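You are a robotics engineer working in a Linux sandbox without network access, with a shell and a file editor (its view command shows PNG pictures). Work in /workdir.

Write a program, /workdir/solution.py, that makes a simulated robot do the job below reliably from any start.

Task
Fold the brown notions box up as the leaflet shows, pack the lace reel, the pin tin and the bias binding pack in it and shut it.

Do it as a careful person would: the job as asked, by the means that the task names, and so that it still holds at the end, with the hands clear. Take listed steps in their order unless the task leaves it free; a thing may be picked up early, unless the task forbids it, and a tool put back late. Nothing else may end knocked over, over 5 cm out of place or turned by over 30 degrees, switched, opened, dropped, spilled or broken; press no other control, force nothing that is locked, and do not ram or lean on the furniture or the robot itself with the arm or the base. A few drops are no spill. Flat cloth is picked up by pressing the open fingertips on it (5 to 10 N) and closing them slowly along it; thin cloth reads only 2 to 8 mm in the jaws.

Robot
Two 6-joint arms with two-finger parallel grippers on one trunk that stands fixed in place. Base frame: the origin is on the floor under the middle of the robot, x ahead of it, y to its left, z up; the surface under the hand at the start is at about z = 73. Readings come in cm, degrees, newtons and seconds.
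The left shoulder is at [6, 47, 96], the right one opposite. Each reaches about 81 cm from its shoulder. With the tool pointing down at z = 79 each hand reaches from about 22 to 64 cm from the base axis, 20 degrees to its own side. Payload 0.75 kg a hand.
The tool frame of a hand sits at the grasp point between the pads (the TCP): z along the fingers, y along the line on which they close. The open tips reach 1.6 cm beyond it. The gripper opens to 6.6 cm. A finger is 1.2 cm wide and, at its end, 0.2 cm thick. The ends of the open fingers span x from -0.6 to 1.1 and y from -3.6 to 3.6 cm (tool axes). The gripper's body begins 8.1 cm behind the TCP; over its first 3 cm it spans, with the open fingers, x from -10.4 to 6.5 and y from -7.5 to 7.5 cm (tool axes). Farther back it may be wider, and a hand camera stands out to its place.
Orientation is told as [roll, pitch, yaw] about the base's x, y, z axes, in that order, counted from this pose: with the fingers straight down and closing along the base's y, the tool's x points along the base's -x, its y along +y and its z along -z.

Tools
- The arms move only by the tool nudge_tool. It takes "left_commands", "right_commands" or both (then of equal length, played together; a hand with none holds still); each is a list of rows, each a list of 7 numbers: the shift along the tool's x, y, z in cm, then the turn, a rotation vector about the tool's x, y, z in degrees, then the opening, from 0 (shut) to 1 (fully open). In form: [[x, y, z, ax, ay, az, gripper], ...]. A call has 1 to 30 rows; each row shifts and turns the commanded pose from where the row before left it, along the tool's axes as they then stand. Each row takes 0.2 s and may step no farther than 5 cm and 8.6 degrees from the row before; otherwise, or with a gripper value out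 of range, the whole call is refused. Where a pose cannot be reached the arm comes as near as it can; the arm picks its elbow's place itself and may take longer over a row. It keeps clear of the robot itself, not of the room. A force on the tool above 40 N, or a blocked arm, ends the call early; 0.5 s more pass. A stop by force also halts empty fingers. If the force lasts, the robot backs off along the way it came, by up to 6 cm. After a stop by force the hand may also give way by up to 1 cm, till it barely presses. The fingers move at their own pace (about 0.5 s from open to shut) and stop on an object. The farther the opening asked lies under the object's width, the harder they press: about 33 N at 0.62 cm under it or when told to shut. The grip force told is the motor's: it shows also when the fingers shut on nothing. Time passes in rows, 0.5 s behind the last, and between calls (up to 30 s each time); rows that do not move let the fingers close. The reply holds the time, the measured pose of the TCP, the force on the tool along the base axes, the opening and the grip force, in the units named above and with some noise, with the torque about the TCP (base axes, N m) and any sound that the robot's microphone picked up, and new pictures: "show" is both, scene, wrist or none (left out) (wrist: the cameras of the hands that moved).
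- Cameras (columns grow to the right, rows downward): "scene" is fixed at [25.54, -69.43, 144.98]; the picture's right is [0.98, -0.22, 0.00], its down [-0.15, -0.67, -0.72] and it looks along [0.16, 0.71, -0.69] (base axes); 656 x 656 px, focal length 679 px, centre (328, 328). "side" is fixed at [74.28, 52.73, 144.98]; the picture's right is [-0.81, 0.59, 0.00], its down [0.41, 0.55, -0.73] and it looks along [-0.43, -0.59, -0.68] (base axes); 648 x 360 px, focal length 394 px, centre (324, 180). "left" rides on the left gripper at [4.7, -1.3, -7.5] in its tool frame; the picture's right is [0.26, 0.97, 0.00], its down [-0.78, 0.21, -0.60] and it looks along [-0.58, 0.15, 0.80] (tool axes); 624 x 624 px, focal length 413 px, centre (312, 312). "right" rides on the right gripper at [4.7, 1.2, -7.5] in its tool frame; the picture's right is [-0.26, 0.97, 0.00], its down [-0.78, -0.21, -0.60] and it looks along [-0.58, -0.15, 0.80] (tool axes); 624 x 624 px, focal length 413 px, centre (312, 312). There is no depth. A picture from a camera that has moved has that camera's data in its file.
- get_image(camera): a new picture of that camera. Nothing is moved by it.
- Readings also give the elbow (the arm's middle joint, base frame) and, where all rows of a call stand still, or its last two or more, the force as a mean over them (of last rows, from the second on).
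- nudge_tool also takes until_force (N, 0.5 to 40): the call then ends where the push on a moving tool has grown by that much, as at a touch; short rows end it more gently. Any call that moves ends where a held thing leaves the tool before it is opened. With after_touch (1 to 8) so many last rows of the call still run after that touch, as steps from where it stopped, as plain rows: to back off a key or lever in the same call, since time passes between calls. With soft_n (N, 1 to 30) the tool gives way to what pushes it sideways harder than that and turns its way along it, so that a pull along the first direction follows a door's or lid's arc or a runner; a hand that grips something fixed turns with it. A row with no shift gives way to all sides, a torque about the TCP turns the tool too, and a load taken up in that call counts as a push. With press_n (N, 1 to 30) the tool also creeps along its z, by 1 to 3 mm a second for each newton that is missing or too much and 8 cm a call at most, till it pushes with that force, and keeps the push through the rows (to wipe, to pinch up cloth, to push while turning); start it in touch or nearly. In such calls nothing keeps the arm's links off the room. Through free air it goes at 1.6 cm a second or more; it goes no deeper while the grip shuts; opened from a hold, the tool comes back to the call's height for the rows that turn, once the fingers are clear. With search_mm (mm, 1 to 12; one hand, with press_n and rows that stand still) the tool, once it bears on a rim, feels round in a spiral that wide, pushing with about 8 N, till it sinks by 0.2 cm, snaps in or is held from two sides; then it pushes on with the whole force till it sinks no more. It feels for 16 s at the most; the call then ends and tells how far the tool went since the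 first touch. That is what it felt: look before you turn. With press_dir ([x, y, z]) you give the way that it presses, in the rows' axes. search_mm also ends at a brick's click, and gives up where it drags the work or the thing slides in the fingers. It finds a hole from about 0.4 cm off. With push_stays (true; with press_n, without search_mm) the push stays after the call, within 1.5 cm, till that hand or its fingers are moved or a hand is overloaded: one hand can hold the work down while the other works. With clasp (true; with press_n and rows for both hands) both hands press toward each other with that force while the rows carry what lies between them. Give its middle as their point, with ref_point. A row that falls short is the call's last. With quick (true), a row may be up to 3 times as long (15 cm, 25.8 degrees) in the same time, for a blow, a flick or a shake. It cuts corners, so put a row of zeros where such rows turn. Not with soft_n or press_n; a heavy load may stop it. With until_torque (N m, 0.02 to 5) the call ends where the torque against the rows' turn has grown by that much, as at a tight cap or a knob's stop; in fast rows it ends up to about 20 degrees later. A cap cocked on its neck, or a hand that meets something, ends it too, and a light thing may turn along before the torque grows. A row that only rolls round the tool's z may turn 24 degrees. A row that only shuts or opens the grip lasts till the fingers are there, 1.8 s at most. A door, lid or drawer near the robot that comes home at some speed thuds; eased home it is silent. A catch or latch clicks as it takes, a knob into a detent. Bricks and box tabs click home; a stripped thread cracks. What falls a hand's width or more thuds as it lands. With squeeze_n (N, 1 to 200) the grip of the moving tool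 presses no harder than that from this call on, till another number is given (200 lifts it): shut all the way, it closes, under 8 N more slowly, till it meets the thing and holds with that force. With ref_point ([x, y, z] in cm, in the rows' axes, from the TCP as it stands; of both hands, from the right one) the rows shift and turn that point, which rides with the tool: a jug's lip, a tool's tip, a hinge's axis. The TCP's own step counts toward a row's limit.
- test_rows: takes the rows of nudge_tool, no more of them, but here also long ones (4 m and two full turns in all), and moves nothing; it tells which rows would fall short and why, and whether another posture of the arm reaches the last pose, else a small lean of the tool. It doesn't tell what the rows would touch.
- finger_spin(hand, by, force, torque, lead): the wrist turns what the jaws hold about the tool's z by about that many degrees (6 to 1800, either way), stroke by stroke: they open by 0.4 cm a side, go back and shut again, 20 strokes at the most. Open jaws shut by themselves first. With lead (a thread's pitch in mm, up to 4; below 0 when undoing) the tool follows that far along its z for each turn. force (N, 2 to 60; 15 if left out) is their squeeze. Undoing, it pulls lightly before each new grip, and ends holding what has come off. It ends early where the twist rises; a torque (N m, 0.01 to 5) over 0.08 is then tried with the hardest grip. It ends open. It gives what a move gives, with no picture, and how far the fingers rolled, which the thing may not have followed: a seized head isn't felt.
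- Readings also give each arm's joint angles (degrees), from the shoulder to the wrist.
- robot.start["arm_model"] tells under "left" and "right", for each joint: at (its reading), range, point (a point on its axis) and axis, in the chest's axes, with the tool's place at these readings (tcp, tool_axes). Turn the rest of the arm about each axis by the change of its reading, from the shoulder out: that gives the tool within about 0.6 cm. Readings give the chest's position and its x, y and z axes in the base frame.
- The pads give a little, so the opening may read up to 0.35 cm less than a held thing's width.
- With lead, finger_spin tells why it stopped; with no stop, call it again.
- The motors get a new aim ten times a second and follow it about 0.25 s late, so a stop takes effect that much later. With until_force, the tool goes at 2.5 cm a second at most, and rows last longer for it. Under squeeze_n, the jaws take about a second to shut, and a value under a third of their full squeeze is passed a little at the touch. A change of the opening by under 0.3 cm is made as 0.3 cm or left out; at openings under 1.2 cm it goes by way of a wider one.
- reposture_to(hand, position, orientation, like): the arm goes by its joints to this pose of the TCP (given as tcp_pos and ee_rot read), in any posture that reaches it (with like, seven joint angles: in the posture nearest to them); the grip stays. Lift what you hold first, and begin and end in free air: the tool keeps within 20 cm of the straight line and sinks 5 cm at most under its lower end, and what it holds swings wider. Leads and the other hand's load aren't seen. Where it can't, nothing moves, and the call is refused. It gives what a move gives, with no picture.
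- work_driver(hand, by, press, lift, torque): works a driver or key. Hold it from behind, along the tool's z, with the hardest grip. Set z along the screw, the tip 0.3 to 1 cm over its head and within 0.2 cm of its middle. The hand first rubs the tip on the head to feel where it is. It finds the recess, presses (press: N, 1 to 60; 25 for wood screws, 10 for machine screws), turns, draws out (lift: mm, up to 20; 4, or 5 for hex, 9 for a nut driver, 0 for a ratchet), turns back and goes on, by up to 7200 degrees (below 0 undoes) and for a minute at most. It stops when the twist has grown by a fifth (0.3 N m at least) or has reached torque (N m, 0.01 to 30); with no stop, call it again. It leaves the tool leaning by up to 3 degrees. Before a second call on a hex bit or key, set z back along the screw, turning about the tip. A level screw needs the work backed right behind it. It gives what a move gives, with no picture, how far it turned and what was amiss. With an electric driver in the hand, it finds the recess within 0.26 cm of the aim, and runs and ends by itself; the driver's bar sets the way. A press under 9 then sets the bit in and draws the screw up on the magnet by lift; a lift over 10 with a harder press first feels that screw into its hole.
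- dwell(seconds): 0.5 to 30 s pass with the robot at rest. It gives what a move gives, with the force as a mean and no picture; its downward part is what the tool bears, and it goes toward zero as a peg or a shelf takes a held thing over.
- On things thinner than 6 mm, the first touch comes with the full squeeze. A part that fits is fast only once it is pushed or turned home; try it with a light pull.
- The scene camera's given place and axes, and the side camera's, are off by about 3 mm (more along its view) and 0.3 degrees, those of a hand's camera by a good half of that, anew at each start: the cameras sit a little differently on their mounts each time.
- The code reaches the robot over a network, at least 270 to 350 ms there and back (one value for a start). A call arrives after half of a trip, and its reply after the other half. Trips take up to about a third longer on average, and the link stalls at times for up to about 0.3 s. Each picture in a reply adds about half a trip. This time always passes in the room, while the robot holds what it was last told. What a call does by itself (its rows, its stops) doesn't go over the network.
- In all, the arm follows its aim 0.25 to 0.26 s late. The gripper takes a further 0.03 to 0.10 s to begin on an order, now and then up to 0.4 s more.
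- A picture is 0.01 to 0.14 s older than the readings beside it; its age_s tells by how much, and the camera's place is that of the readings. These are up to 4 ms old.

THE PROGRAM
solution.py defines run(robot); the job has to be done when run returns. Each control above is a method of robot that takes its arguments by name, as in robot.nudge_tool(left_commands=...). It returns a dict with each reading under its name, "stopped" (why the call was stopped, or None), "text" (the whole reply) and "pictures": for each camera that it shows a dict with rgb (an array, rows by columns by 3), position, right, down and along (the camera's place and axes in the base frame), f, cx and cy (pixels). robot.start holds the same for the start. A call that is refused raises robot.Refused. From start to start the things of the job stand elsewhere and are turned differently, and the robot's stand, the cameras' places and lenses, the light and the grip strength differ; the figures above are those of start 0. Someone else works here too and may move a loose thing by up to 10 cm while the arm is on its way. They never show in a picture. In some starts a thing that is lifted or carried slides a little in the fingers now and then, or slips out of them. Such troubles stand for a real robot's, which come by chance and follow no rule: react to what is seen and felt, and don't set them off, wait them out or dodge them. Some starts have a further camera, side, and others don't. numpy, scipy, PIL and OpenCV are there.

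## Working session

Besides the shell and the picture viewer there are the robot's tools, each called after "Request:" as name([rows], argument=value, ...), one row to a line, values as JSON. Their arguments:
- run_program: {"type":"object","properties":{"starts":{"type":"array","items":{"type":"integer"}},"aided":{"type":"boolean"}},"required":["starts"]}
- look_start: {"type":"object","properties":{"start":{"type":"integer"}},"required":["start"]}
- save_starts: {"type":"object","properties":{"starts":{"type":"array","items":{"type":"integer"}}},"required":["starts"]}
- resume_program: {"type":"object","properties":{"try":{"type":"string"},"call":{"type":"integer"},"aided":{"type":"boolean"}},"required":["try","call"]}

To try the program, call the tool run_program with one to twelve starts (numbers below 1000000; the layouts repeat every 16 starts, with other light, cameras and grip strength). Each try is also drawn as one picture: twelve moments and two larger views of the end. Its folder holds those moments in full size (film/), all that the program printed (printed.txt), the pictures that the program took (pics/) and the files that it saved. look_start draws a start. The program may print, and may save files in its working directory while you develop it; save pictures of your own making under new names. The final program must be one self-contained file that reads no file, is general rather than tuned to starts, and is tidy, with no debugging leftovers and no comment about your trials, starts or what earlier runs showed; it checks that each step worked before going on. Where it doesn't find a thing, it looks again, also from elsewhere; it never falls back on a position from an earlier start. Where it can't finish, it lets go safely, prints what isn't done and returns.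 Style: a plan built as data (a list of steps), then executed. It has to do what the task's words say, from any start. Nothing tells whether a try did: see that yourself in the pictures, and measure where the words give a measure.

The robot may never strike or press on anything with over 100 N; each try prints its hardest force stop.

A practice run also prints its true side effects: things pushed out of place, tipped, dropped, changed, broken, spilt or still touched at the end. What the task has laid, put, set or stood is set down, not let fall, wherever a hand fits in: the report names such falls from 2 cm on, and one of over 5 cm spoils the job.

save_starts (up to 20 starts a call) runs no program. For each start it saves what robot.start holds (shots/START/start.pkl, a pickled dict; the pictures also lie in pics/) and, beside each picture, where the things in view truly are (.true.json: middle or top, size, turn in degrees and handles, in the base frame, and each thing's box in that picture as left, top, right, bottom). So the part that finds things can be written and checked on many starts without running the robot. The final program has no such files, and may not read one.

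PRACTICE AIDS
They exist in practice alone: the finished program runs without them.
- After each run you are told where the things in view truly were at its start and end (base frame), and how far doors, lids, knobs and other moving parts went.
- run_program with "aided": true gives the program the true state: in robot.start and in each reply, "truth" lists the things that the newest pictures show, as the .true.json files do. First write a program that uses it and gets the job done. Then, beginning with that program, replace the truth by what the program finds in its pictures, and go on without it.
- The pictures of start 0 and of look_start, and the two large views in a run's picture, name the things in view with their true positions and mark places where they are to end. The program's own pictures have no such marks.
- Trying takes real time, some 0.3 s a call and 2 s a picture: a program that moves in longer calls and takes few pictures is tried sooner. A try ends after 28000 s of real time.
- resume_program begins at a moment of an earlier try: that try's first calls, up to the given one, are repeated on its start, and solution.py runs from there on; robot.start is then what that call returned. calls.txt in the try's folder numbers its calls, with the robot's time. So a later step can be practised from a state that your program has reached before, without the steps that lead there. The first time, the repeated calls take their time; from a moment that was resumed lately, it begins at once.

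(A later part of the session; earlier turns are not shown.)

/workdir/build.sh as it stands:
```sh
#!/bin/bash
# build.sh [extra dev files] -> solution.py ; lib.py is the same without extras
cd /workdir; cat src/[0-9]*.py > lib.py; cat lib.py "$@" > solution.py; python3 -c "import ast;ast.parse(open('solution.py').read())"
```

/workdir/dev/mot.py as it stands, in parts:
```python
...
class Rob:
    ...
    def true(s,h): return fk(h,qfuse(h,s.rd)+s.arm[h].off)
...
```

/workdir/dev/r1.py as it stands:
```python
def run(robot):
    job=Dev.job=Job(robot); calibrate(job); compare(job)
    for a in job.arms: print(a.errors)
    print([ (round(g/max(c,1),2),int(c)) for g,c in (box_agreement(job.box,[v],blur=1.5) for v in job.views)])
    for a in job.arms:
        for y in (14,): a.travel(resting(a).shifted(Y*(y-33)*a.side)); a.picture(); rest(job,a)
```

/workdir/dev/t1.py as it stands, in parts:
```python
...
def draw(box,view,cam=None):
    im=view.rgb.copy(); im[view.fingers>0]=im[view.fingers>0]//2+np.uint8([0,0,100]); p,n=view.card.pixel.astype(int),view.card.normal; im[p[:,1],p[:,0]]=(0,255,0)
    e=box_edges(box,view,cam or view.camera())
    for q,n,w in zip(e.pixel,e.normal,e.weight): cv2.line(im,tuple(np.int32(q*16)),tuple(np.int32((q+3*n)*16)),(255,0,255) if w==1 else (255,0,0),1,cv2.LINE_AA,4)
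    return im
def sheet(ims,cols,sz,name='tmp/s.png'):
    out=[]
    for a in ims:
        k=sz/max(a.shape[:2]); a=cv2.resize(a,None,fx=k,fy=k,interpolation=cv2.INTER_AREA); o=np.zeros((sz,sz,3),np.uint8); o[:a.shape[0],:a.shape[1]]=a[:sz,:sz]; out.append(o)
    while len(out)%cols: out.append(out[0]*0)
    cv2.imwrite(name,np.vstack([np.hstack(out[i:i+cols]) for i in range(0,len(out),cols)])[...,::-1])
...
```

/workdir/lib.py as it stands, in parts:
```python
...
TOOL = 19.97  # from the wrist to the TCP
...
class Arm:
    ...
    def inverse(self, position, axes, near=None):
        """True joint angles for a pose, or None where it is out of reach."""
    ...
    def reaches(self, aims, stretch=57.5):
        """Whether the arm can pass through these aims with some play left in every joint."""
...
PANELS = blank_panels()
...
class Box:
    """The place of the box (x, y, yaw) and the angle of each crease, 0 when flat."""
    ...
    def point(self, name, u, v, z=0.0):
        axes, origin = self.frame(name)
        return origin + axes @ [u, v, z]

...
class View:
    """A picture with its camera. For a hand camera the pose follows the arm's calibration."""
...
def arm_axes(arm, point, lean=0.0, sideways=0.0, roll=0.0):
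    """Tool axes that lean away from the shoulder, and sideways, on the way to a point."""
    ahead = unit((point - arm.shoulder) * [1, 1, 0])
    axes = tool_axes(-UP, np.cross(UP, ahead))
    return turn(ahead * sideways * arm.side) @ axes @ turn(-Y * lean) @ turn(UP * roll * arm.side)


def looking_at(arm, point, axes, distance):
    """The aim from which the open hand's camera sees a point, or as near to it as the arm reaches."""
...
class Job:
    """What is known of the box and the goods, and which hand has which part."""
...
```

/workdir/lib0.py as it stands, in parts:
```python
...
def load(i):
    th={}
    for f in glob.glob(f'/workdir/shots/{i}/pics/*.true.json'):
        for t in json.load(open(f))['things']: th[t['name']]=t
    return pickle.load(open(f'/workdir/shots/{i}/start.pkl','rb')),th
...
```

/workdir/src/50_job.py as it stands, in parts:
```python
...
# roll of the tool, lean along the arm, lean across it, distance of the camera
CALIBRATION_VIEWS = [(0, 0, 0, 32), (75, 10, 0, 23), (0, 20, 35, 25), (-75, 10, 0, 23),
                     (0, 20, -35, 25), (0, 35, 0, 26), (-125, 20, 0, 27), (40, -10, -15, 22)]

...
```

```bash
cd /workdir; for f in e26 e27 e29 e30 e42 box mot; do echo "### $f"; cat dev/$f.py; done
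```

```text
### e26
def deep(s,h,lam=0,sg=-1):
    O,e,n=s.b.hinge('WT'); O=O+.15*n; A=s.arm[h]; G=lambda *W,**kw:s.go(**{h:list(W)},log=0,**kw)
    def P(phi,w,x,z,g=None,F=0):
        R=hinge_tool(e,phi,lam,sg); return at(O+x*e+z*UP,R,w,-sg,g=g,F=F*e,down=-UP if phi<0 else hinge_tool(e,phi,0,sg)[:,2])
    def tips():
        p,R=s.true(h); w=s.rd[h+'_width']; return np.array([((x:=p+R@[corner(R,-UP),f*sg*w/2,1.6]-O)@e,x[2]) for f in(-1,1)])
    def say(tag): print('  ',tag,tips().round(2).tolist(),s.rd[h+'_ft_force'],s.rd[h+'_width'],s.rd[h+'_gripper_force']); s.peek(h)
    def press(F,*W,**kw): G(*W,press_n=F,press_dir=[float(x) for x in W[len(W)//2][1].T@-UP],push_stays=True,**kw)
    x=-.7
    s.travel(h,P(0,6.6,x,3.5),z=76); G(P(0,6.6,x,.3),step=1); A.frozen=True
    press(15,*[P(0,6.6,x,.3)]*5); say('planted')
    press(18,*[P(0,w,x,.3,F=4) for w in np.linspace(6,3,6)],squeeze_n=200); say('closing')
    press(20,*[P(0,w,x,.3,F=4) for w in np.linspace(2.6,1.7,3)]); say('closed')
    press(20,*[P(0,1.55,x,.3,g=1.25,F=6)]*4,squeeze_n=12); say('squeezed')
    for fs,w in(((3,6,9,12),1.4),((16,20,24,28),1.2),((32,36,40,44,48,52),1.)):
        press(20,*[P(f,w,x,.3+.2*cs(f)[1],g=0,F=6) for f in fs]); say('roll')
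    press(20,*[P(52,.8,x+.3,.45,g=0,F=6)]*6,squeeze_n=200); say('full')
    press(15,*[P(f,.8,x+.3,.3+.2*cs(f)[1],g=0,F=4) for f in(45,38,31,24,17,10)]); say('back')
    A.frozen=False; G(*[P(10,3,-1.3,.6)]*3,P(10,5,-2,5)); s.anchor(h); s.see(h,'done')
def run(robot):
    b=Ex(robot,9,[38.7,-18.3,-1],dict(LS=82,RS=82,LF=80,RF=80,WT=1,IW=30),['right'])
    deep(b,'right')
### e27
def tuck(s,h):
    O,e,n=s.b.hinge('FW'); sg=1 if (frame(-UP,-e)[:,0]@(shoulder(h)-O))>0 else -1
    G=lambda *W,**kw:s.go(**{h:list(W)},**kw); B=s.b.but()
    def lead(f,wt,iw,r,out=0): return B.but(FW=f,WT=wt,IW=iw).pt('IW',0,-12.41-r,-.15-out)
    def A(f,wt,iw,r,out=0,up=0,F=0,D=0,tilt=42,w=3.6):
        R=hinge_tool(-e,tilt,0,sg); return at(lead(f,wt,iw,r,out)+up*UP,R,w,sg,xc=0,F=F*e+D*UP)
    def P(wt,iw,r,F,D,N,hT=3.3):
        b=B.but(FW=89); l=lead(89,wt,iw,r); hT=min(hT,l[2]-O[2]); t=b.pt('FW',0,-6.9-hT,-.15); d=l-t
        R=hinge_tool(-e,np.degrees(np.arctan2(d[2],-d@e)),0,sg); w=np.linalg.norm(d)
        return at(t,R,w,-sg,g=max(0,w-.12-N/53),xc=0,F=F*e+D*UP)
    def say(tag=''):
        s.see(h,tag); p,R=s.true(h); w=s.rd[h+'_width']+.12; o=[]
        for k,f,v in(('IW',sg,-12.41),('FW',-sg,-6.9)):
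            Q,c=s.b.T(k); x=Q.T@(p+R@[0,f*w/2,1.6]-c); o+=[v-x[1],-x[2]-.15]
        print('      r,gap,hT,gap',np.array(o))
    def T(f,tilt,w=6.,out=0,back=0,hT=3.5,F=0):
        R=hinge_tool(-e,tilt,0,sg); p=B.but(FW=f).pt('FW',0,-6.9-hT,-.15-out)
        return at(p-back*R[:,2],R,w,-sg,xc=0,F=F*e)
    f=s.b.ang['FW']
    s.travel(h,T(f,35,out=1.2,back=6,hT=4.2),z=84); G(T(f,35,out=1.2,hT=4.2),T(60,38,hT=3.9,F=2),T(75,40,F=4),T(88,42,5,F=5),step=1); say()
    for wt,iw,r,F,D,N in((50,48,3,5,3,2),(60,58,3,5,6,3),(70,68,3,5,7,5),(78,77,3,5,7,6),(85,85,3.1,5,7,8),(90,90,3.3,5,7,10)):
        G(P(wt,iw,r,F,D,N),step=.4,turn=3); say(f'{wt} {iw}')
    G(*[P(90,90,3.4,4,6,60)]*4); say('shut')
    p,R=s.arm[h].want(); G(*[(p,R,3)]*3,(p+5*UP,R,3),log=0); s.see(h,'done')
def carry(s,h,sg=-1):
    O,e,n=s.b.hinge('FW'); G=lambda *W,**kw:s.go(**{h:list(W)},**kw)
    def P(f,rel,g=0,up=0):
        b=s.b.but(FW=f,WT=rel/2,IW=rel/2); z=hinge_tool(e,f+rel-90,0,sg)[:,2]
        return at(b.pt('IW',0,-12.4-2.5)+up*UP,hinge_tool(e,f+rel-90,0,sg),g=g,down=z)
    s.travel(h,P(0,82,4,4),z=78); G(P(0,82,4),*[P(0,82)]*4)
    G(P(15,80),P(30,74),P(45,66),step=1,squeeze_n=200); s.peek(h,'carry')
    G(P(60,58),P(75,52),P(90,48),step=1); s.peek(h,'carry')
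    G(P(75,58),P(60,70),P(47,80),step=1,log=0); s.letgo(h); s.see(h,'done')
def run(robot):
    b=Ex(robot,9,[38.8,-18.3,-1],dict(LS=82,RS=82,LF=80,RF=80,FW=0,WT=42,IW=40),['right'])
    carry(b,'right'); tuck(b,'right')
### e29
def tuck(s,h):
    O,e,n=s.b.hinge('FW'); sg=1 if (frame(-UP,-e)[:,0]@(shoulder(h)-O))>0 else -1
    G=lambda *W,**kw:s.go(**{h:list(W)},**kw); B=s.b.but()
    def lead(f,wt,iw,r,out=0): return B.but(FW=f,WT=wt,IW=iw).pt('IW',0,-12.41-r,-.15-out)
    def A(f,wt,iw,r,out=0,up=0,F=0,D=0,tilt=42,w=3.6):
        R=hinge_tool(-e,tilt,0,sg); return at(lead(f,wt,iw,r,out)+up*UP,R,w,sg,xc=0,F=F*e+D*UP)
    def P(wt,iw,r,F,D,N,hT=3.3):
        b=B.but(FW=88); l=lead(88,wt,iw,r); hT=min(hT,l[2]-O[2]); t=b.pt('FW',0,-6.9-hT,-.15); d=l-t
        R=hinge_tool(-e,np.degrees(np.arctan2(d[2],-d@e)),0,sg); w=np.linalg.norm(d)
        return at(t,R,w,-sg,g=max(0,w-.12-N/53),xc=0,F=F*e+D*UP)
    def say(tag=''):
        s.see(h,tag); p,R=s.true(h); w=s.rd[h+'_width']+.12; o=[]
        for k,f,v in(('IW',sg,-12.41),('FW',-sg,-6.9)):
            Q,c=s.b.T(k); x=Q.T@(p+R@[0,f*w/2,1.6]-c); o+=[v-x[1],-x[2]-.15]
        print('      r,gap,hT,gap',np.array(o),'left',s.rd['left_tcp_pos'],s.rd['left_ft_force'])
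    def T(f,tilt,w=6.,out=0,back=0,hT=3.5,F=0):
        R=hinge_tool(-e,tilt,0,sg); p=B.but(FW=f).pt('FW',0,-6.9-hT,-.15-out)
        return at(p-back*R[:,2],R,w,-sg,xc=0,F=F*e)
    f,wt,iw=[s.b.ang[k] for k in('FW','WT','IW')]; K=dict(w=4.7,tilt=34); r=3.6
    s.travel(h,A(f,wt,iw,r,1.5,3,**K),z=84); G(A(f,wt,iw,r,1.5,**K),A(55,wt+2,iw+2,r,F=1,**K),A(70,wt+5,iw+5,r,F=2,D=2,**K),A(82,wt+8,iw+8,r,F=2,D=3,**K),step=1); say()
    for wt,iw,r,F,D,N in((58,56,3.6,2,3,2),(66,65,3.6,2,4,3),(74,74,3.6,3,5,5),(78,82,3.7,4,7,6)):
        G(P(wt,iw,r,F,D,N),step=.4,turn=3); say(f'{wt} {iw}')
    G(*[P(80,90+2*i,3.8+.04*i,4,10,60) for i in range(6)],squeeze_n=25); say('shut')
    G(*[P(90,90,4,3,16,60)]*4,squeeze_n=200); say('down')
    p,R=s.arm[h].want(); G(*[(p,R,2.5)]*3,*[(p,R,6)]*3,(p+6*UP,R,6.6),log=0); s.see(h,'done')
def carry(s,h,sg=-1):
    O,e,n=s.b.hinge('FW'); G=lambda *W,**kw:s.go(**{h:list(W)},**kw)
    def P(f,rel,g=0,up=0):
        b=s.b.but(FW=f,WT=rel/2,IW=rel/2); z=hinge_tool(e,f+rel-90,0,sg)[:,2]
        return at(b.pt('IW',0,-12.4-2.5)+up*UP,hinge_tool(e,f+rel-90,0,sg),g=g,down=z)
    s.travel(h,P(0,82,4,4),z=78); G(P(0,82,4),*[P(0,82)]*4)
    G(P(15,80),P(30,74),P(45,66),step=1,squeeze_n=200); s.peek(h,'carry')
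    G(P(60,58),P(75,52),P(90,48),step=1); s.peek(h,'carry')
    G(P(75,58),P(60,70),P(47,80),step=1,log=0); s.letgo(h); s.see(h,'done')
def run(robot):
    b=Ex(robot,9,[38.9,-18.3,-1],dict(LS=80,RS=80,LF=80,RF=80,FW=40,WT=42,IW=39),['right'])
    a=b.arm['left']; p,R=a.want(); a.g=0; a.aim=a.row(a.q,0,wrench((12*UP,R@[0,0,1.6])))[:2]
    tuck(b,'right')
### e30
def run(robot):
    s=Ex(robot,9,[39.2,-18.0,0],dict(LS=88,RS=88,LF=90,RF=90,FW=90,WT=75,IW=104),['right']); h='right'
    G=lambda *W,**kw:s.go(**{h:list(W)},**kw)
    O,e,n=s.b.hinge('FW'); p=s.b.pt('WT',0,-11.7-.55,-.15); R=frame(-UP,np.cross(e,UP))
    if R[:,0]@(shoulder(h)-p)<0: R=R@Rz(180)
    s.travel(h,at(p+2*UP,R,0,g=1.5),z=82); G(at(p+.3*UP,R,g=1.5)); s.arm[h].frozen=True
    for F in(8,14,20,25,30):
        r=G(*[at(p+.3*UP,R,g=1.5)]*6,press_n=F,push_stays=True); print({k:v for k,v in r.items() if k not in('text','truth','pictures') and not k.startswith(('left','right','chest'))}); s.peek(h,str(F))
    s.arm[h].frozen=False; G(at(p+4*UP,R,g=6.6)); s.anchor(h); s.see(h); s.home(h); s.see()
### e42
def shut(s):
    V=Rz(s.b.pose[2])[:,1]; RR=slant(s,1,63); RO=-90
    def RL(t): return slant(s,-1,t,RO)
    sg=1 if RL(0)[:,1]@V>0 else -1
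    def L(bw,lid=0,r=10.5,out=0,F=0,t=50,w=0):
        b=s.b.but(BW=bw,LID=lid); Q,_=b.T('LID'); return at(b.pt('LID',0,11.7+r,-.15-out),RL(t),w,-sg,xc=0,F=-F*Q[:,2])
    def S(v,up=0,F=0): return at(s.b.pt('F',0,v,4.85+up),RR,g=4,xc=.6,F=F*UP)
    def T(lid,F=0,fw=0,out=0):
        b=s.b.but(BW=90,LID=lid); return at(b.pt('LID',0,11.7+.7,-.15-out),RL(90-lid),6.6,sg,xc=0,F=F*UP+fw*V)
    def P(lid,fl,F=0,out=0,z=5.4):
        b=s.b.but(BW=90,LID=lid,FL=fl); Q,c=b.T('F'); t=Q.T@(b.pt('FL',0,28.4,-.15)-c); ph=np.clip(lid+fl-90-75,-20,5)
        R=slant(s,1,ph+23,90)
        if R[0,0]>0: R=slant(s,1,ph+23,-90)
        z=max(z,t[2]-2); v=t[1]+(t[2]-z)*np.tan(np.radians(ph))-.2-out; p=c+Q@[0,v,z]; w=at(p,R,g=0,xc=0); f=Q@[0,-F*cs(ph+20)[0],-F*cs(ph+20)[1]]
        return (*w[:3],wrench((f,c+Q@t-w[0])))
    def say(tag,cam='right'):
        s.see(cam,tag); b=s.b; Q,c=b.T('F'); p,R=s.true('right'); pl,Rl=s.true('left'); print('      tip',(Q.T@(b.pt('FL',0,28.4,-.15)-c))[1:],'finger',Q.T@(p+1.6*R[:,2]-c),'rear',Q.T@(pl+Rl@[0,sg*3.3,1.6]-c))
    p,R=s.arm['right'].want(); s.go(right=[(p,R,3),(p,R,3),(p+5*UP,R,3)],log=0)
    s.travel('right',S(-5.8,3),z=83); s.go(right=[S(-5.8,.5),S(-5.8),S(-5.8,F=16)],step=1)
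    bw=39; w=L(bw,out=2.5); s.go(left=[w],joint=True)
    s.go(left=[*[L(f,F=1,out=.2) for f in(45,55,65,75,85)],L(90,F=2,out=.2),L(90,12,9.5,F=2,out=.2,w=3),L(90,24,8.3,F=2,w=6.6),L(90,36,7.3,F=2,w=6.6)]); s.peek('scene','36')
    s.go(left=[T(45,2,2),T(53,2,2),T(61,3,2),T(61,12,3)]); say('61','scene')
    s.go(right=[S(-5.8),S(-6,.6),S(-9,.6),S(-13,1)]); say('released')
    s.go(left=[T(64,15,3)]); s.go(right=[P(64,49,out=2.5)],joint=True); s.go(right=[P(64,49,out=.7)]*4); say('ready')
    s.go(right=[P(64,55,1.5),P(64,70,3.5),P(64,85,5.5)],left=[T(64,15,3),T(64,15,4),T(64,15,5)],step=.5); say('85')
    s.go(right=[P(64,100,6.5),P(65,108,6.5)],left=[T(64,15,5),T(65,15,5)],step=.5); say('108')
    s.go(right=[P(69,107,6.5),P(72,105,6.5)],left=[T(70,15,5),T(76,15,5)],step=.5); say('in'); s.peek('scene')
    s.go(right=[P(72,105,0,out=.5),P(72,105,0,out=4,z=6)],left=[T(77,15,3),T(78,15,2)]); say('free')
    s.go(left=[T(85,15,1),T(92,15,0)],step=1); say('down')
    s.go(left=[T(92),T(90,out=2),T(90,out=6)]); say('off'); s.see('scene')
def run(robot):
    s=Ex(robot,9,[39.4,4,0],dict(LS=89,RS=89,LF=90,RF=90,FW=89,WT=90,IW=89,LB=92,RB=88,LW=94,RW=93,FL=49,BW=39),['left','right'])
    shut(s)
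### box
TABLE=73.
# name: parent, hinge point (u,v), outward direction, length
PANELS={'LS':('F',(-8.65,0),(-1,0),4.8),'RS':('F',(8.65,0),(1,0),4.8),
 'LF':('LS',(-8.65,-6.57),(0,-1),6.),'RF':('RS',(8.65,-6.57),(0,-1),6.),'LB':('LS',(-8.65,6.57),(0,1),5.4),'RB':('RS',(8.65,6.57),(0,1),5.4),
 'FW':('F',(0,-6.9),(0,-1),4.8),'WT':('FW',(0,-11.7),(0,-1),.71),'IW':('WT',(0,-12.41),(0,-1),4.7),
 'BW':('F',(0,6.9),(0,1),4.8),'LID':('BW',(0,11.7),(0,1),12.8),'LW':('LID',(-8.2,19.3),(-1,0),4.),'RW':('LID',(8.2,19.3),(1,0),4.),'FL':('LID',(0,24.5),(0,1),3.9)}
class Box:
    def __init__(s,pose,ang=None): s.pose=np.array(pose,float); s.ang={k:0. for k in PANELS}|(ang or {})
    def but(s,**ang): return Box(s.pose,s.ang|ang)
    def T(s,k):
        if k=='F': return Rz(s.pose[2]),np.array([*s.pose[:2],TABLE+.15])
        par,o,e,_=PANELS[k]; R,p=s.T(par); o=np.array([*o,0.]); Q=rv(np.cross([*e,0],UP)*s.ang[k]); return R@Q,p+R@(o-Q@o)
    def pt(s,k,u,v,z=0): R,p=s.T(k); return p+R@[u,v,z]
    def hinge(s,k):
        par,o,e,_=PANELS[k]; R,p=s.T(par); return p+R@[*o,0],R@[*e,0],R[:,2]
### mot
CAL={(4,'left'):[-.9,-.23,.47,.1,-2.12,-.9],(4,'right'):[-.88,.3,-.42,.36,2.1,.16],(9,'left'):[.59,-.13,.33,-1.18,.07,1.61],(9,'right'):[1.1,.01,.17,-2.07,-1.11,2.33]}
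GIVE=np.array([.87,.26,.2,.69,.33,8])
def wrench(*FP): return sum(np.r_[F,np.cross(r,F)] for F,r in FP)
def lag(h,q,s):
    p,R,P,A=chain(h,q); t=np.zeros(6)
    for k,c,m in((1,(P[1]+P[2])/2,.8),(2,(P[2]+P[4])/2,.7),(4,P[4]+R[:,2]*7,.9)):
        for j in(1,2):
            if j<=k: t[j]+=np.cross((c-P[j])/100,[0,0,-9.81*m])@A[j]
    return np.array([0,-.145*t[1],-.11*t[2],0,0,0])+s*np.array([.12,.35+.055*abs(t[1]),.3,.15,.2,.15])
class Arm:
    frozen=False
    def __init__(a,h,rd,off):
        a.h=h; a.off=np.array(off,float); a.sync(rd); a.g=min(1,rd[h+'_width']/6.6)
    def sync(a,rd):
        a.q=qfuse(a.h,rd); a.aim=(np.array(rd[a.h+'_tcp_pos']),eul(rd[a.h+'_ee_rot'])); a.s=np.zeros(6); a.w=np.zeros(6)
    def want(a): return fk(a.h,a.q+a.off)
    def solve(a,p,R):
        q=ik(a.h,p,R,a.q+a.off)
        if q is None or (q<LO+1).any() or (q>HI-1).any() or q[2]<20: raise RuntimeError(f'unreachable {a.h} {p} {q}')
        return q-a.off
    def row(a,q,g,w):
        a.s=a.s if a.frozen else np.clip(a.s+(q-a.q)/.12,-1,1); a.q=q; a.g=g; a.w=w
        p,R=fk(a.h,q+lag(a.h,q,a.s)-GIVE*(jac(a.h,q).T@w)/100)
        return p,R,g
class Rob:
    def __init__(s,robot,st,box=None):
        s.r=robot; s.rd=dict(robot.start); s.last=robot.start; s.n=0; s.box=box
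        s.arm={h:Arm(h,s.rd,CAL[st,h]) for h in SIDE}
    def anchor(s,h,p=None,R=None):
        a=s.arm[h]; q=qfuse(h,s.rd)
        if p is not None: a.q=q; q2=a.solve(np.asarray(p,float),R); a.s=np.clip((q2-q)/.12,-1,1); q=q2
        a.q=q; p,R=fk(h,q+lag(h,q,a.s)); e=Rot.from_matrix(R@R0).as_euler('xyz',degrees=True); k=-SIDE[h]
        s.take(s.r.reposture_to(hand=h,position=[float(x) for x in p],orientation=[float(x) for x in e],like=[float(x) for x in(k*q[0],q[1],0,q[2],k*q[3],q[4],k*q[5])])); a.aim=(p,R)
    take=Bot.take; pic=Bot.pic; truth=Bot.truth
    def true(s,h): return fk(h,qfuse(h,s.rd)+s.arm[h].off)
    def go(s,left=None,right=None,step=2.5,turn=5,log=True,joint=False,**kw):
        W={h:w for h,w in(('left',left),('right',right)) if w}; rows={h:[] for h in W}
        for i in range(max(map(len,W.values()))):
            seg={}; n=1
            for h,w in W.items():
                a=s.arm[h]; p,R=a.want(); x=w[min(i,len(w)-1)]
                p2=p if x[0] is None else np.asarray(x[0],float); R2=R if x[1] is None else x[1]; g=a.g if len(x)<3 or x[2] is None else min(1,x[2]/6.6)
                d=logr(R.T@R2); seg[h]=(p,R,p2,d,g,a.q,a.solve(p2,R2) if joint else None,a.w,np.asarray(x[3],float) if len(x)>3 else np.zeros(6))
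                n=max(n,np.linalg.norm((seg[h][8]-a.w)[:3])/5)
                n=max(n,np.linalg.norm(p2-p)/step,np.linalg.norm(d)/turn)
                if joint: n=max(n,np.abs(seg[h][6]-a.q).max()/turn*1.2)
            n=int(np.ceil(n-1e-6))
            for k in range(1,n+1):
                for h,(p,R,p2,d,g,q1,q2,w1,w2) in seg.items():
                    a=s.arm[h]; rows[h].append(a.row(q1+(q2-q1)*k/n if joint else a.solve(p+(p2-p)*k/n,R@rv(d*k/n)),g,w1+(w2-w1)*k/n))
        i=0; N=len(next(iter(rows.values())))
        while i<N:
            cm={}
            for h in W:
                cm[h]=[]; P,Q=s.arm[h].aim
                for p,R,g in rows[h][i:i+30]: cm[h].append([float(x) for x in(*(Q.T@(p-P)),*logr(Q.T@R),g)]); P,Q=p,R
                s.arm[h].aim=(P,Q)
            r=s.take(s.r.nudge_tool(**{h+'_commands':v for h,v in cm.items()},**kw))
            extra=[l for l in r['text'].split('\n') if not l.startswith(('stops so','left_','right_','time_s','chest','left joints','right joints'))]
            if extra: print('   TXT',extra)
            if r['stopped'] and 'held thing left' in r['stopped']:
                k=int(r['text'].split('stopped in row ')[1].split()[0]); i=min(i+k,N-1)
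                for h in SIDE:
                    a=s.arm[h]
                    if h not in W: W[h]=0; rows[h]=[(*a.aim,a.g)]*N
                    a.aim=(np.array(s.rd[h+'_tcp_pos']),eul(s.rd[h+'_ee_rot']))
                continue
            if r['stopped']:
                for h in W: s.arm[h].sync(s.rd)
                break
            i+=30
        if log:
            for h in W: s.tell(h)
        return r
    def tell(s,h):
        p,R=s.true(h); c,C=s.arm[h].want()
        print(f"#{s.n} t={s.rd['time_s']:.0f} {h[0]} e={(p-c).round(2)} er={logr(R@C.T).round(1)} F={np.array(s.rd[h+'_ft_force']).round(0)} w={s.rd[h+'_width']} g={s.rd[h+'_gripper_force']}")
    def B(s,u,v,z): return Rz(s.box[2])@[u,v,0]+[s.box[0],s.box[1],73+z]
    def look(s,cam,tag=''):
        t=show(s,cam,tag)
        M={'box':(0,0),'front wall':(0,-9.3),'back wall':(0,9.3),'lid':(0,18.1),'inner wall':(0,-14.75)}
        if 'box' in t:
            ax=[np.array(t[k]['axis'][:2])*sg for k,sg in(('front wall',-1),('back wall',1)) if k in t]
            y=t['box']['yaw']
            if ax: v=np.mean(ax,0); y=(y+np.degrees(np.arctan2(v[1],v[0])))/2
            s.box=np.array([*t['box']['centre'][:2],y])
        return t
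```

```bash
cd /workdir; ./build.sh src/dev_log.py dev/r1.py; cat > dev/t2.py <<'E'
import sys,pickle,json; sys.path.insert(0,'.')
from lib import *
np.set_printoptions(precision=1,suppress=True,linewidth=200)
class Fake:
    class Refused(Exception): pass
    def __init__(s,i): s.start=pickle.load(open(f'shots/{i}/start.pkl','rb'))
def truebox(i):
    t=json.load(open(f'shots/{i}/pics/000_scene.true.json')); t=[x for x in t['things'] if x['name']=='brown notions box'][0]; return Box([*t['centre'][:2],t['yaw']])
if __name__=='__main__':
  VW=[(0,0,0,33),(75,10,0,27),(0,15,25,29),(-75,10,0,27),(0,15,-25,29),(0,28,0,31),(-125,20,0,29),(40,-10,-15,25)]
  for i in (9,10,6):
    job=Job(Fake(i)); box=truebox(i)
    for arm in job.arms:
        spot = min((box.point("floor", 0, v) for v in (-6, 17)), key=lambda p: np.linalg.norm(p - arm.shoulder)); spot[0]=min(spot[0],44)
        print(i,arm.name,spot)
        for r,l,s,d in VW:
            a=looking_at(arm,spot,arm_axes(arm,spot,l,s,r),d); print('   ',a.position,a.position-TOOL*a.axes[:,2],arm.reaches([a]),arm.inverse(a.position,a.axes))
E
python3 dev/t2.py
```

```text
9 left [43.7  5.4 73.2]
    [38.  11.6 95.9] [ 38.   11.6 115.9] True [-47.8  25.   74.1   0.   80.8  -0. ]
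    [45.  12.7 89.9] [ 42.7  15.2 109.5] True [-40.9  29.8  78.8  -1.4  61.5  82.5]
    [30.7  9.2 88.3] [ 21.2   7.6 105.7] True [-68.9  22.   99.8  34.4  57.1 -36.5]
    [36.3  4.8 89.9] [ 34.    7.4 109.5] True [-54.8  29.8  78.8   1.4  61.5 -82.5]
    [41.2 18.7 88.3] [ 43.7  28.  105.7] True [-26.7  22.   99.8 -34.4  57.1  36.5]
    [32.6 17.7 88. ] [ 26.3  24.6 105.7] True [-47.8   3.5 128.1   0.   20.4  -0. ]
    [37.6  3.7 92.4] [ 33.1   8.8 111.2] True [ -54.7   25.6   82.5    3.    52.1 -133.3]
    [45.6 14.3 87.6] [ 51.7  15.1 106.6] True [-34.9  47.7  52.2 -12.1  93.4  54.9]
9 right [ 44.  -17.6  73.2]
    [ 37.3 -22.8  95.9] [ 37.3 -22.8 115.9] True [37.7  9.6 97.2  0.  73.1  0. ]
    [ 44.  -25.   89.9] [ 41.3 -27.1 109.5] True [ 29.4  15.6 101.7   1.8  52.8 -84.3]
    [ 30.5 -19.1  88.3] [ 21.5 -15.8 105.7] True [ 63.6  10.5 118.  -36.4  54.   45.1]
    [ 36.8 -15.7  89.9] [ 34.1 -17.9 109.5] True [ 46.1  15.6 101.7  -1.8  52.8  84.3]
    [ 39.2 -30.2  88.3] [ 40.1 -39.9 105.7] True [ 11.8  10.5 118.   36.4  54.  -45.1]
    [ 30.9 -27.7  88. ] [ 23.5 -33.5 105.7] True [ 37.7 -10.1 144.3  -0.   17.8   0. ]
    [ 38.3 -14.9  92.4] [ 32.9 -19.1 111.2] True [ 46.1  11.4 104.3  -4.1  44.5 135.7]
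    [ 47.5 -24.2  87.6] [ 53.4 -26.1 106.6] True [ 23.8  38.2  69.9  11.9  85.7 -57.6]
10 left [44.  26.1 73.2]
    [36.6 30.1 95.9] [ 36.6  30.1 115.9] True [-28.9   1.3 108.1   0.   70.6  -0. ]
    [42.8 33.4 89.9] [ 39.8  35.1 109.5] True [-19.5   8.  112.7  -2.1  49.4  85.7]
    [30.5 25.5 88.3] [ 22.   20.8 105.7] True [-58.6   4.1 127.1  36.9  53.6 -50. ]
    [37.2 23.1 89.9] [ 34.2  24.8 109.5] True [-38.3   8.  112.7   2.1  49.4 -85.7]
    [37.3 37.8 88.3] [ 36.7  47.4 105.7] True [  0.8   4.1 127.1 -36.9  53.6  50. ]
    [29.5 34.1 88. ] [ 21.3  38.6 105.7] True [-28.9 -19.5 152.8  -0.   18.6  -0. ]
    [38.8 22.5 92.4] [ 32.8  25.8 111.2] True [ -38.3    3.6  114.9    4.8   41.8 -137.5]
    [46.4 33.2 87.6] [ 51.9  35.9 106.6] True [-13.5  29.6  85.1 -11.7  79.4  60.2]
10 right [44.   3.1 73.2]
    [37.7 -5.2 95.9] [ 37.7  -5.2 115.9] True [52.8 36.  55.7  0.  88.3 -0. ]
    [45.9 -4.  89.9] [ 43.8  -6.8 109.5] True [ 46.7  44.9  51.8   1.1  73.4 -81.3]
    [31.4 -1.8 88.3] [ 21.8  -1.  105.7] True [ 71.1  32.7  81.5 -32.   62.2  29.2]
    [36.6  3.  89.9] [ 34.5   0.3 109.5] True [58.9 44.9 51.8 -1.1 73.4 81.3]
    [ 42.6 -10.4  88.3] [ 46.  -19.4 105.7] True [ 34.6  32.7  81.5  32.   62.2 -29.2]
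    [ 34.  -10.1  88. ] [ 28.3 -17.6 105.7] True [ 52.8  13.8 113.1   0.   25.   -0. ]
    [37.8  4.3 92.4] [ 33.7  -1.2 111.2] True [ 58.9  39.9  57.8  -2.3  62.4 131.7]
    [ 42.5 -11.1  87.6] [ 48.6 -11.5 106.6] True [ 39.8  47.   53.6  12.1  92.8 -55.1]
6 left [44.  -9.7 73.2]
    [35.4  3.2 95.9] [ 35.4   3.2 115.9] True [-56.2  36.9  54.1   0.   89.   -0. ]
    [43.   2.4 89.9] [ 41.1   5.2 109.5] True [-50.   43.1  55.2  -1.1  71.8  81.4]
    [31.7 -4.  88.3] [ 22.1  -4.2 105.7] True [-72.6  43.   62.8  30.   68.6 -22.9]
    [33.3 -4.2 89.9] [ 31.3  -1.3 109.5] True [-62.3  43.1  55.2   1.1  71.8 -81.4]
    [43.4  3.9 88.3] [ 47.3  12.7 105.7] True [-39.7  43.   62.8 -30.   68.6  22.9]
    [34.8  4.1 88. ] [ 29.5  11.9 105.7] True [-56.2  22.1  99.9   0.   30.   -0. ]
    [35.5 -7.1 92.4] [ 31.7  -1.4 111.2] True [ -62.    43.4   51.3    2.2   65.4 -131.5]
    [40.5  8.8 87.6] [ 46.7   8.8 106.6] True [-43.2  47.9  51.9 -12.1  93.5  54.9]
6 right [ 38.5 -31.7  73.2]
    [ 30.9 -35.3  95.9] [ 30.9 -35.3 115.9] True [ 25.3 -12.2 123.1   0.   69.1   0. ]
    [ 36.9 -38.9  89.9] [ 33.8 -40.4 109.5] True [ 13.4  -4.2 128.3   2.8  46.2 -88.6]
    [ 25.1 -30.2  88.3] [ 16.9 -25.1 105.7] True [ 63.6  -6.  139.6 -35.8  55.4  58.1]
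    [ 31.9 -28.3  89.9] [ 28.8 -29.8 109.5] True [ 37.1  -4.2 128.3  -2.8  46.2  88.6]
    [ 31.1 -43.   88.3] [ 29.9 -52.5 105.7] True [-13.1  -6.  139.6  35.8  55.4 -58.1]
    [ 23.5 -38.7  88. ] [ 15.  -42.7 105.7] True [ 25.3 -39.6 164.7  -0.   26.9   0. ]
    [ 33.6 -27.8  92.4] [ 27.4 -30.7 111.2] True [ 37.3  -9.1 129.9  -6.4  39.8 141.3]
    [ 40.5 -38.9  87.6] [ 45.8 -42.  106.6] True [  7.1  17.8 104.7  11.4  72.2 -64.3]
```

```bash
cd /workdir; python3 - <<'E'
import re
s=open('src/50_job.py').read()
s=s.replace('''CALIBRATION_VIEWS = [(0, 0, 0, 32), (75, 10, 0, 23), (0, 20, 35, 25), (-75, 10, 0, 23),
                     (0, 20, -35, 25), (0, 35, 0, 26), (-125, 20, 0, 27), (40, -10, -15, 22)]''','''CALIBRATION_VIEWS = [(0, 0, 0, 30), (75, 10, 0, 24), (40, -10, -15, 24), (0, 15, -28, 27),
                     (0, 25, 0, 29), (0, 12, 28, 27), (-75, 10, 0, 24), (-125, 20, 0, 27)]''')
open('src/50_job.py','w').write(s)
E
./build.sh src/dev_log.py dev/r1.py
```

```text
(no output)
```

Request:
run_program(starts=[9,4], aided=true)

```text
start 9: the program ran to its end; ended at 101 s after 66 calls; force stops 0; side effects: none; picture: runs/077_start9/film.png
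truly, at the start (base frame, cm): brown notions box middle [44.6, -11.6, 73.1], turned 3.0 degrees; lace reel middle [44.2, 34.4, 73.9], turned -4.0 degrees; brown notions box inside top [44.6, -11.4, 73.3], turned 3.0 degrees; pin tin middle [34.6, -34.6, 73.9], turned 95.0 degrees; bias binding pack middle [32.8, 25.2, 73.8], turned -43.0 degrees; brown notions box left front ear middle [34.0, -21.6, 73.1], turned to -0.0 degrees (shut 90.0, open 0.0); brown notions box left side middle [33.5, -12.1, 73.1], turned to 0.0 degrees (shut 90.0, open 0.0); brown notions box front wall middle [45.0, -20.9, 73.1], turned to -0.0 degrees (shut 90.0, open 0.0); brown notions box wall top middle [45.1, -23.6, 73.1], turned to -0.0 degrees (shut 90.0, open 0.0); brown notions box inner wall middle [45.3, -26.3, 73.1], turned to 0.0 degrees (shut 90.0, open 0.0); brown notions box lid flap middle [43.4, 14.9, 73.1], turned to 0.0 degrees (shut 90.0, open 0.0); brown notions box left back ear middle [33.1, -2.8, 73.1], turned to 0.0 degrees (shut 90.0, open 0.0); brown notions box back wall middle [44.2, -2.3, 73.1], turned to -0.0 degrees (shut 90.0, open 0.0); brown notions box left lid wing middle [33.8, 6.4, 73.1], turned to 0.0 degrees (shut 90.0, open 0.0); brown notions box lid middle [43.8, 6.5, 73.1], turned to -0.0 degrees (shut 90.0, open 0.0); brown notions box right front ear middle [56.1, -20.6, 73.1], turned to -0.0 degrees (shut 90.0, open 0.0)
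truly, at the end (base frame, cm): brown notions box middle [44.6, -11.6, 73.1], turned 3.0 degrees; lace reel middle [44.2, 34.4, 73.9], turned -4.0 degrees; brown notions box inside top [44.6, -11.4, 73.3], turned 3.0 degrees; pin tin middle [34.6, -34.6, 73.9], turned 95.0 degrees; bias binding pack middle [32.8, 25.2, 73.8], turned -43.0 degrees; brown notions box left front ear middle [34.0, -21.6, 73.1], turned to -0.0 degrees (shut 90.0, open 0.0); brown notions box inner wall middle [45.3, -26.3, 73.1], turned to 0.0 degrees (shut 90.0, open 0.0); brown notions box wall top middle [45.1, -23.6, 73.1], turned to -0.0 degrees (shut 90.0, open 0.0); brown notions box front wall middle [45.0, -20.9, 73.1], turned to -0.0 degrees (shut 90.0, open 0.0); brown notions box left side middle [33.5, -12.1, 73.1], turned to 0.0 degrees (shut 90.0, open 0.0); folded red blouse middle [46.8, 51.5, 75.7], turned -89.0 degrees; brown notions box lid flap middle [43.4, 14.9, 73.1], turned to 0.0 degrees (shut 90.0, open 0.0); folded red blouse middle [47.5, 50.7, 73.9], turned -91.0 degrees; brown notions box left lid wing middle [33.8, 6.4, 73.1], turned to 0.0 degrees (shut 90.0, open 0.0); brown notions box right front ear middle [56.1, -20.6, 73.1], turned to -0.0 degrees (shut 90.0, open 0.0); brown notions box lid middle [43.8, 6.5, 73.1], turned to -0.0 degrees (shut 90.0, open 0.0)
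truly, parts that move: brown notions box left front ear turns from 90 (shut) to 0 (open) degrees: -0 at the start, -0 to -0 on the way, -0 at the end; brown notions box left side turns from 90 (shut) to 0 (open) degrees: 0 at the start, 0 to 0 on the way, 0 at the end; brown notions box front wall turns from 90 (shut) to 0 (open) degrees: -0 at the start, -0 to -0 on the way, -0 at the end; brown notions box wall top turns from 90 (shut) to 0 (open) degrees: -0 at the start, -0 to -0 on the way, -0 at the end; brown notions box inner wall turns from 90 (shut) to 0 (open) degrees: 0 at the start, 0 to 0 on the way, 0 at the end; brown notions box lid flap turns from 90 (shut) to 0 (open) degrees: 0 at the start, 0 to 0 on the way, 0 at the end; brown notions box left back ear turns from 90 (shut) to 0 (open) degrees: 0 at the start, 0 to 0 on the way, 0 at the end; brown notions box back wall turns from 90 (shut) to 0 (open) degrees: -0 at the start, -0 to -0 on the way, -0 at the end
   #60 t=89 [ 44.8 -11.4   2.8] [ 0.2  0.2 -0.2] 
[ 0.85 -0.15  0.33 -1.22  0.09  1.55  0.05 -0.02 -0.28 -0.14  0.42  0.02]
[ 1.19 -0.03 -0.04 -2.18 -1.19  2.17 -0.19 -0.01 -0.01 -0.14  0.22  0.04]
[(np.float64(0.97), 18), (np.float64(0.99), 267), (np.float64(0.96), 258), (np.float64(0.96), 332), (np.float64(0.97), 296), (np.float64(0.98), 276), (np.float64(0.98), 249), (np.float64(0.98), 82), (np.float64(0.94), 163), (np.float64(0.87), 120), (np.float64(0.89), 250), (np.float64(0.94), 249), (np.float64(0.91), 225), (np.float64(0.9), 292), (np.float64(0.89), 274), (np.float64(0.91), 241), (np.float64(0.9), 158), (np.float64(0.92), 142)]

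start 4: the program ran to its end; ended at 103 s after 66 calls; force stops 0; side effects: none; picture: runs/077_start4/film.png
truly, at the start (base frame, cm): brown notions box middle [48.4, -3.0, 73.1], turned 1.0 degrees; lace reel middle [45.0, 33.9, 73.9], turned 116.0 degrees; brown notions box inside top [48.4, -2.8, 73.3], turned 1.0 degrees; pin tin middle [53.8, -30.1, 73.9], turned 74.0 degrees; bias binding pack middle [66.1, 18.0, 73.8], turned 149.0 degrees; brown notions box left front ear middle [37.6, -12.7, 73.1], turned to -0.0 degrees (shut 90.0, open 0.0); brown notions box left side middle [37.4, -3.2, 73.1], turned to 0.0 degrees (shut 90.0, open 0.0); brown notions box left lid wing middle [38.0, 15.2, 73.1], turned to 0.0 degrees (shut 90.0, open 0.0); brown notions box front wall middle [48.7, -12.3, 73.1], turned to -0.0 degrees (shut 90.0, open 0.0); brown notions box wall top middle [48.7, -15.0, 73.1], turned to -0.0 degrees (shut 90.0, open 0.0); brown notions box left back ear middle [37.2, 6.0, 73.1], turned to 0.0 degrees (shut 90.0, open 0.0); brown notions box inner wall middle [48.8, -17.7, 73.1], turned to 0.0 degrees (shut 90.0, open 0.0); brown notions box lid middle [48.0, 15.1, 73.1], turned to -0.0 degrees (shut 90.0, open 0.0); brown notions box back wall middle [48.2, 6.3, 73.1], turned to -0.0 degrees (shut 90.0, open 0.0); brown notions box lid flap middle [47.8, 23.5, 73.1], turned to 0.0 degrees (shut 90.0, open 0.0); brown notions box right front ear middle [59.7, -12.2, 73.1], turned to -0.0 degrees (shut 90.0, open 0.0)
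truly, at the end (base frame, cm): brown notions box middle [48.4, -3.0, 73.1], turned 1.0 degrees; lace reel middle [45.0, 33.9, 73.9], turned 116.0 degrees; brown notions box inside top [48.4, -2.8, 73.3], turned 1.0 degrees; pin tin middle [53.8, -30.1, 73.9], turned 74.0 degrees; bias binding pack middle [66.1, 18.0, 73.8], turned 149.0 degrees; brown notions box left lid wing middle [38.0, 15.2, 73.1], turned to 0.0 degrees (shut 90.0, open 0.0); brown notions box left front ear middle [37.6, -12.7, 73.1], turned to -0.0 degrees (shut 90.0, open 0.0); brown notions box lid flap middle [47.8, 23.5, 73.1], turned to 0.0 degrees (shut 90.0, open 0.0); folded red blouse middle [46.8, 51.5, 75.7], turned -89.0 degrees; brown notions box inner wall middle [48.8, -17.7, 73.1], turned to 0.0 degrees (shut 90.0, open 0.0); folded red blouse middle [47.5, 50.7, 73.9], turned -91.0 degrees; brown notions box wall top middle [48.7, -15.0, 73.1], turned to -0.0 degrees (shut 90.0, open 0.0); brown notions box lid middle [48.0, 15.1, 73.1], turned to -0.0 degrees (shut 90.0, open 0.0); brown notions box front wall middle [48.7, -12.3, 73.1], turned to -0.0 degrees (shut 90.0, open 0.0); brown notions box left back ear middle [37.2, 6.0, 73.1], turned to 0.0 degrees (shut 90.0, open 0.0); brown notions box left side middle [37.4, -3.2, 73.1], turned to 0.0 degrees (shut 90.0, open 0.0)
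truly, parts that move: brown notions box left front ear turns from 90 (shut) to 0 (open) degrees: -0 at the start, -0 to -0 on the way, -0 at the end; brown notions box left side turns from 90 (shut) to 0 (open) degrees: 0 at the start, 0 to 0 on the way, 0 at the end; brown notions box left lid wing turns from 90 (shut) to 0 (open) degrees: 0 at the start, 0 to 0 on the way, 0 at the end; brown notions box front wall turns from 90 (shut) to 0 (open) degrees: -0 at the start, -0 to -0 on the way, -0 at the end; brown notions box wall top turns from 90 (shut) to 0 (open) degrees: -0 at the start, -0 to -0 on the way, -0 at the end; brown notions box left back ear turns from 90 (shut) to 0 (open) degrees: 0 at the start, 0 to 0 on the way, 0 at the end; brown notions box inner wall turns from 90 (shut) to 0 (open) degrees: 0 at the start, 0 to 0 on the way, 0 at the end; brown notions box lid turns from 90 (shut) to 0 (open) degrees: -0 at the start, -0 to -0 on the way, -0 at the end
   #60 t=91 [48.5 -3.8  0.2] [ 0.1 -0.8 -0.8] 
[-1.47  0.28 -0.46  0.39 -2.22 -0.51 -0.1  -0.13 -0.25 -0.    0.3   0.01]
[-1.43  0.11 -0.04  0.57  2.33  0.76 -0.26 -0.07 -0.02  0.23  0.17  0.02]
[(np.float64(0.98), 79), (np.float64(0.99), 263), (np.float64(0.98), 270), (np.float64(0.96), 266), (np.float64(0.97), 305), (np.float64(0.98), 273), (np.float64(0.99), 283), (np.float64(0.92), 125), (np.float64(0.96), 189), (np.float64(0.86), 26), (np.float64(0.94), 265), (np.float64(0.9), 257), (np.float64(0.89), 314), (np.float64(0.93), 277), (np.float64(0.94), 261), (np.float64(0.93), 289), (np.float64(0.92), 152), (np.float64(0.94), 134)]
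```

```bash
cd /workdir; ls runs/077_start9 runs/077_start9/pics | head -40; cat > dev/ld.py <<'E'
import sys,pickle,json,glob,os,time; sys.path.insert(0,'.'); sys.path.insert(0,'dev')
from lib import *
from t1 import draw,sheet
from t2 import Fake
np.set_printoptions(precision=2,suppress=True,linewidth=220)
def folder(run):
    return run if os.path.isdir(run) else sorted(glob.glob(f'runs/{int(run.split("_")[0]):03d}_start'+(run.split('_')[1] if '_' in run else '*')))[0]
def load(run):
    d=folder(run); out=[]; f=open(d+'/log.pkl','rb')
    while True:
        try: out.append(pickle.load(f))
        except Exception: break
    return d,out
def view(d,e,errors=None):
    job=Job(Fake(0)); job.link.readings.update(e['rd'])
    for a,x in zip(job.arms,errors if errors is not None else e['errors']): a.errors=x
    (k,p),=e['pics'].items(); fn=f"{d}/pics/{e['n']:03d}_{k}.png"
    rgb=cv2.imread(fn)[...,::-1].copy()
    return View(dict(p,rgb=rgb),{'left':job.arms[0],'right':job.arms[1]}.get(k))
def tbox(e,base=None):
    t=e['truth']; return {k:t[k]['now'] for k in PANELS if k in t and 'now' in t[k]}
E
python3 - <<'E'
import sys; sys.path.insert(0,'/workdir/dev')
import os; os.chdir('/workdir')
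from ld import *
d,L=load('77_9'); print([(e['n'],list(e['pics'])) for e in L]); print(L[-1]['box'][0])
E
```

```text
runs/077_start9:
calls.txt
film
film.png
log.pkl
pics
printed.txt
solution.py

runs/077_start9/pics:
000_left.json
000_left.png
000_right.json
000_right.png
000_scene.json
000_scene.png
000_side.json
000_side.png
006_scene.json
006_scene.png
007_side.json
007_side.png
008_left.json
008_left.png
012_left.json
012_left.png
016_left.json
016_left.png
019_left.json
019_left.png
023_left.json
023_left.png
027_left.json
027_left.png
030_left.json
030_left.png
034_left.json
034_left.png
038_left.json
038_left.png
[(5, ['scene']), (6, ['side']), (7, ['left']), (10, ['left']), (13, ['left']), (16, ['left']), (19, ['left']), (22, ['left']), (25, ['left']), (28, ['left']), (31, ['left']), (34, ['right']), (37, ['right']), (40, ['right']), (43, ['right']), (46, ['right']), (49, ['right']), (52, ['right']), (55, ['right']), (58, ['right']), (62, ['left']), (65, ['right'])]
[ 44.81 -11.38   2.8 ]
```

```bash
cd /workdir; head -14 runs/077_start9/calls.txt; python3 - <<'E'
s=open('dev/ld.py').read()
s=s.replace("    return d,out","    for e,fn in zip(out,[p for p in sorted(glob.glob(d+'/pics/*.png'),key=lambda p:int(os.path.basename(p).split('_')[0]))][-len(out):]): e['file']=fn\n    return d,out")
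s=s.replace('''fn=f"{d}/pics/{e['n']:03d}_{k}.png"''','''fn=e['file']; assert k in fn''')
open('dev/ld.py','w').write(s)
E
cat > tmp/a.py <<'E'
import sys; sys.path.insert(0,'/workdir/dev')
from ld import *
d,L=load('77_9'); err=L[-1]['errors']; box=Box(L[-1]['box'][0])
V=[view(d,e,err) for e in L]
sheet([draw(box,V[i]) for i in (4,8,13,17)],2,624)
E
python3 tmp/a.py
```

```text
1 0.9 s reposture_to
2 3.1 s nudge_tool
3 4.2 s reposture_to
4 6.2 s nudge_tool
5 6.5 s get_image
6 7.0 s get_image
7 9.7 s get_image
8 12.3 s nudge_tool
9 13.3 s nudge_tool
10 13.7 s get_image
11 17.5 s nudge_tool
12 18.5 s nudge_tool
13 18.8 s get_image
14 21.2 s nudge_tool
```

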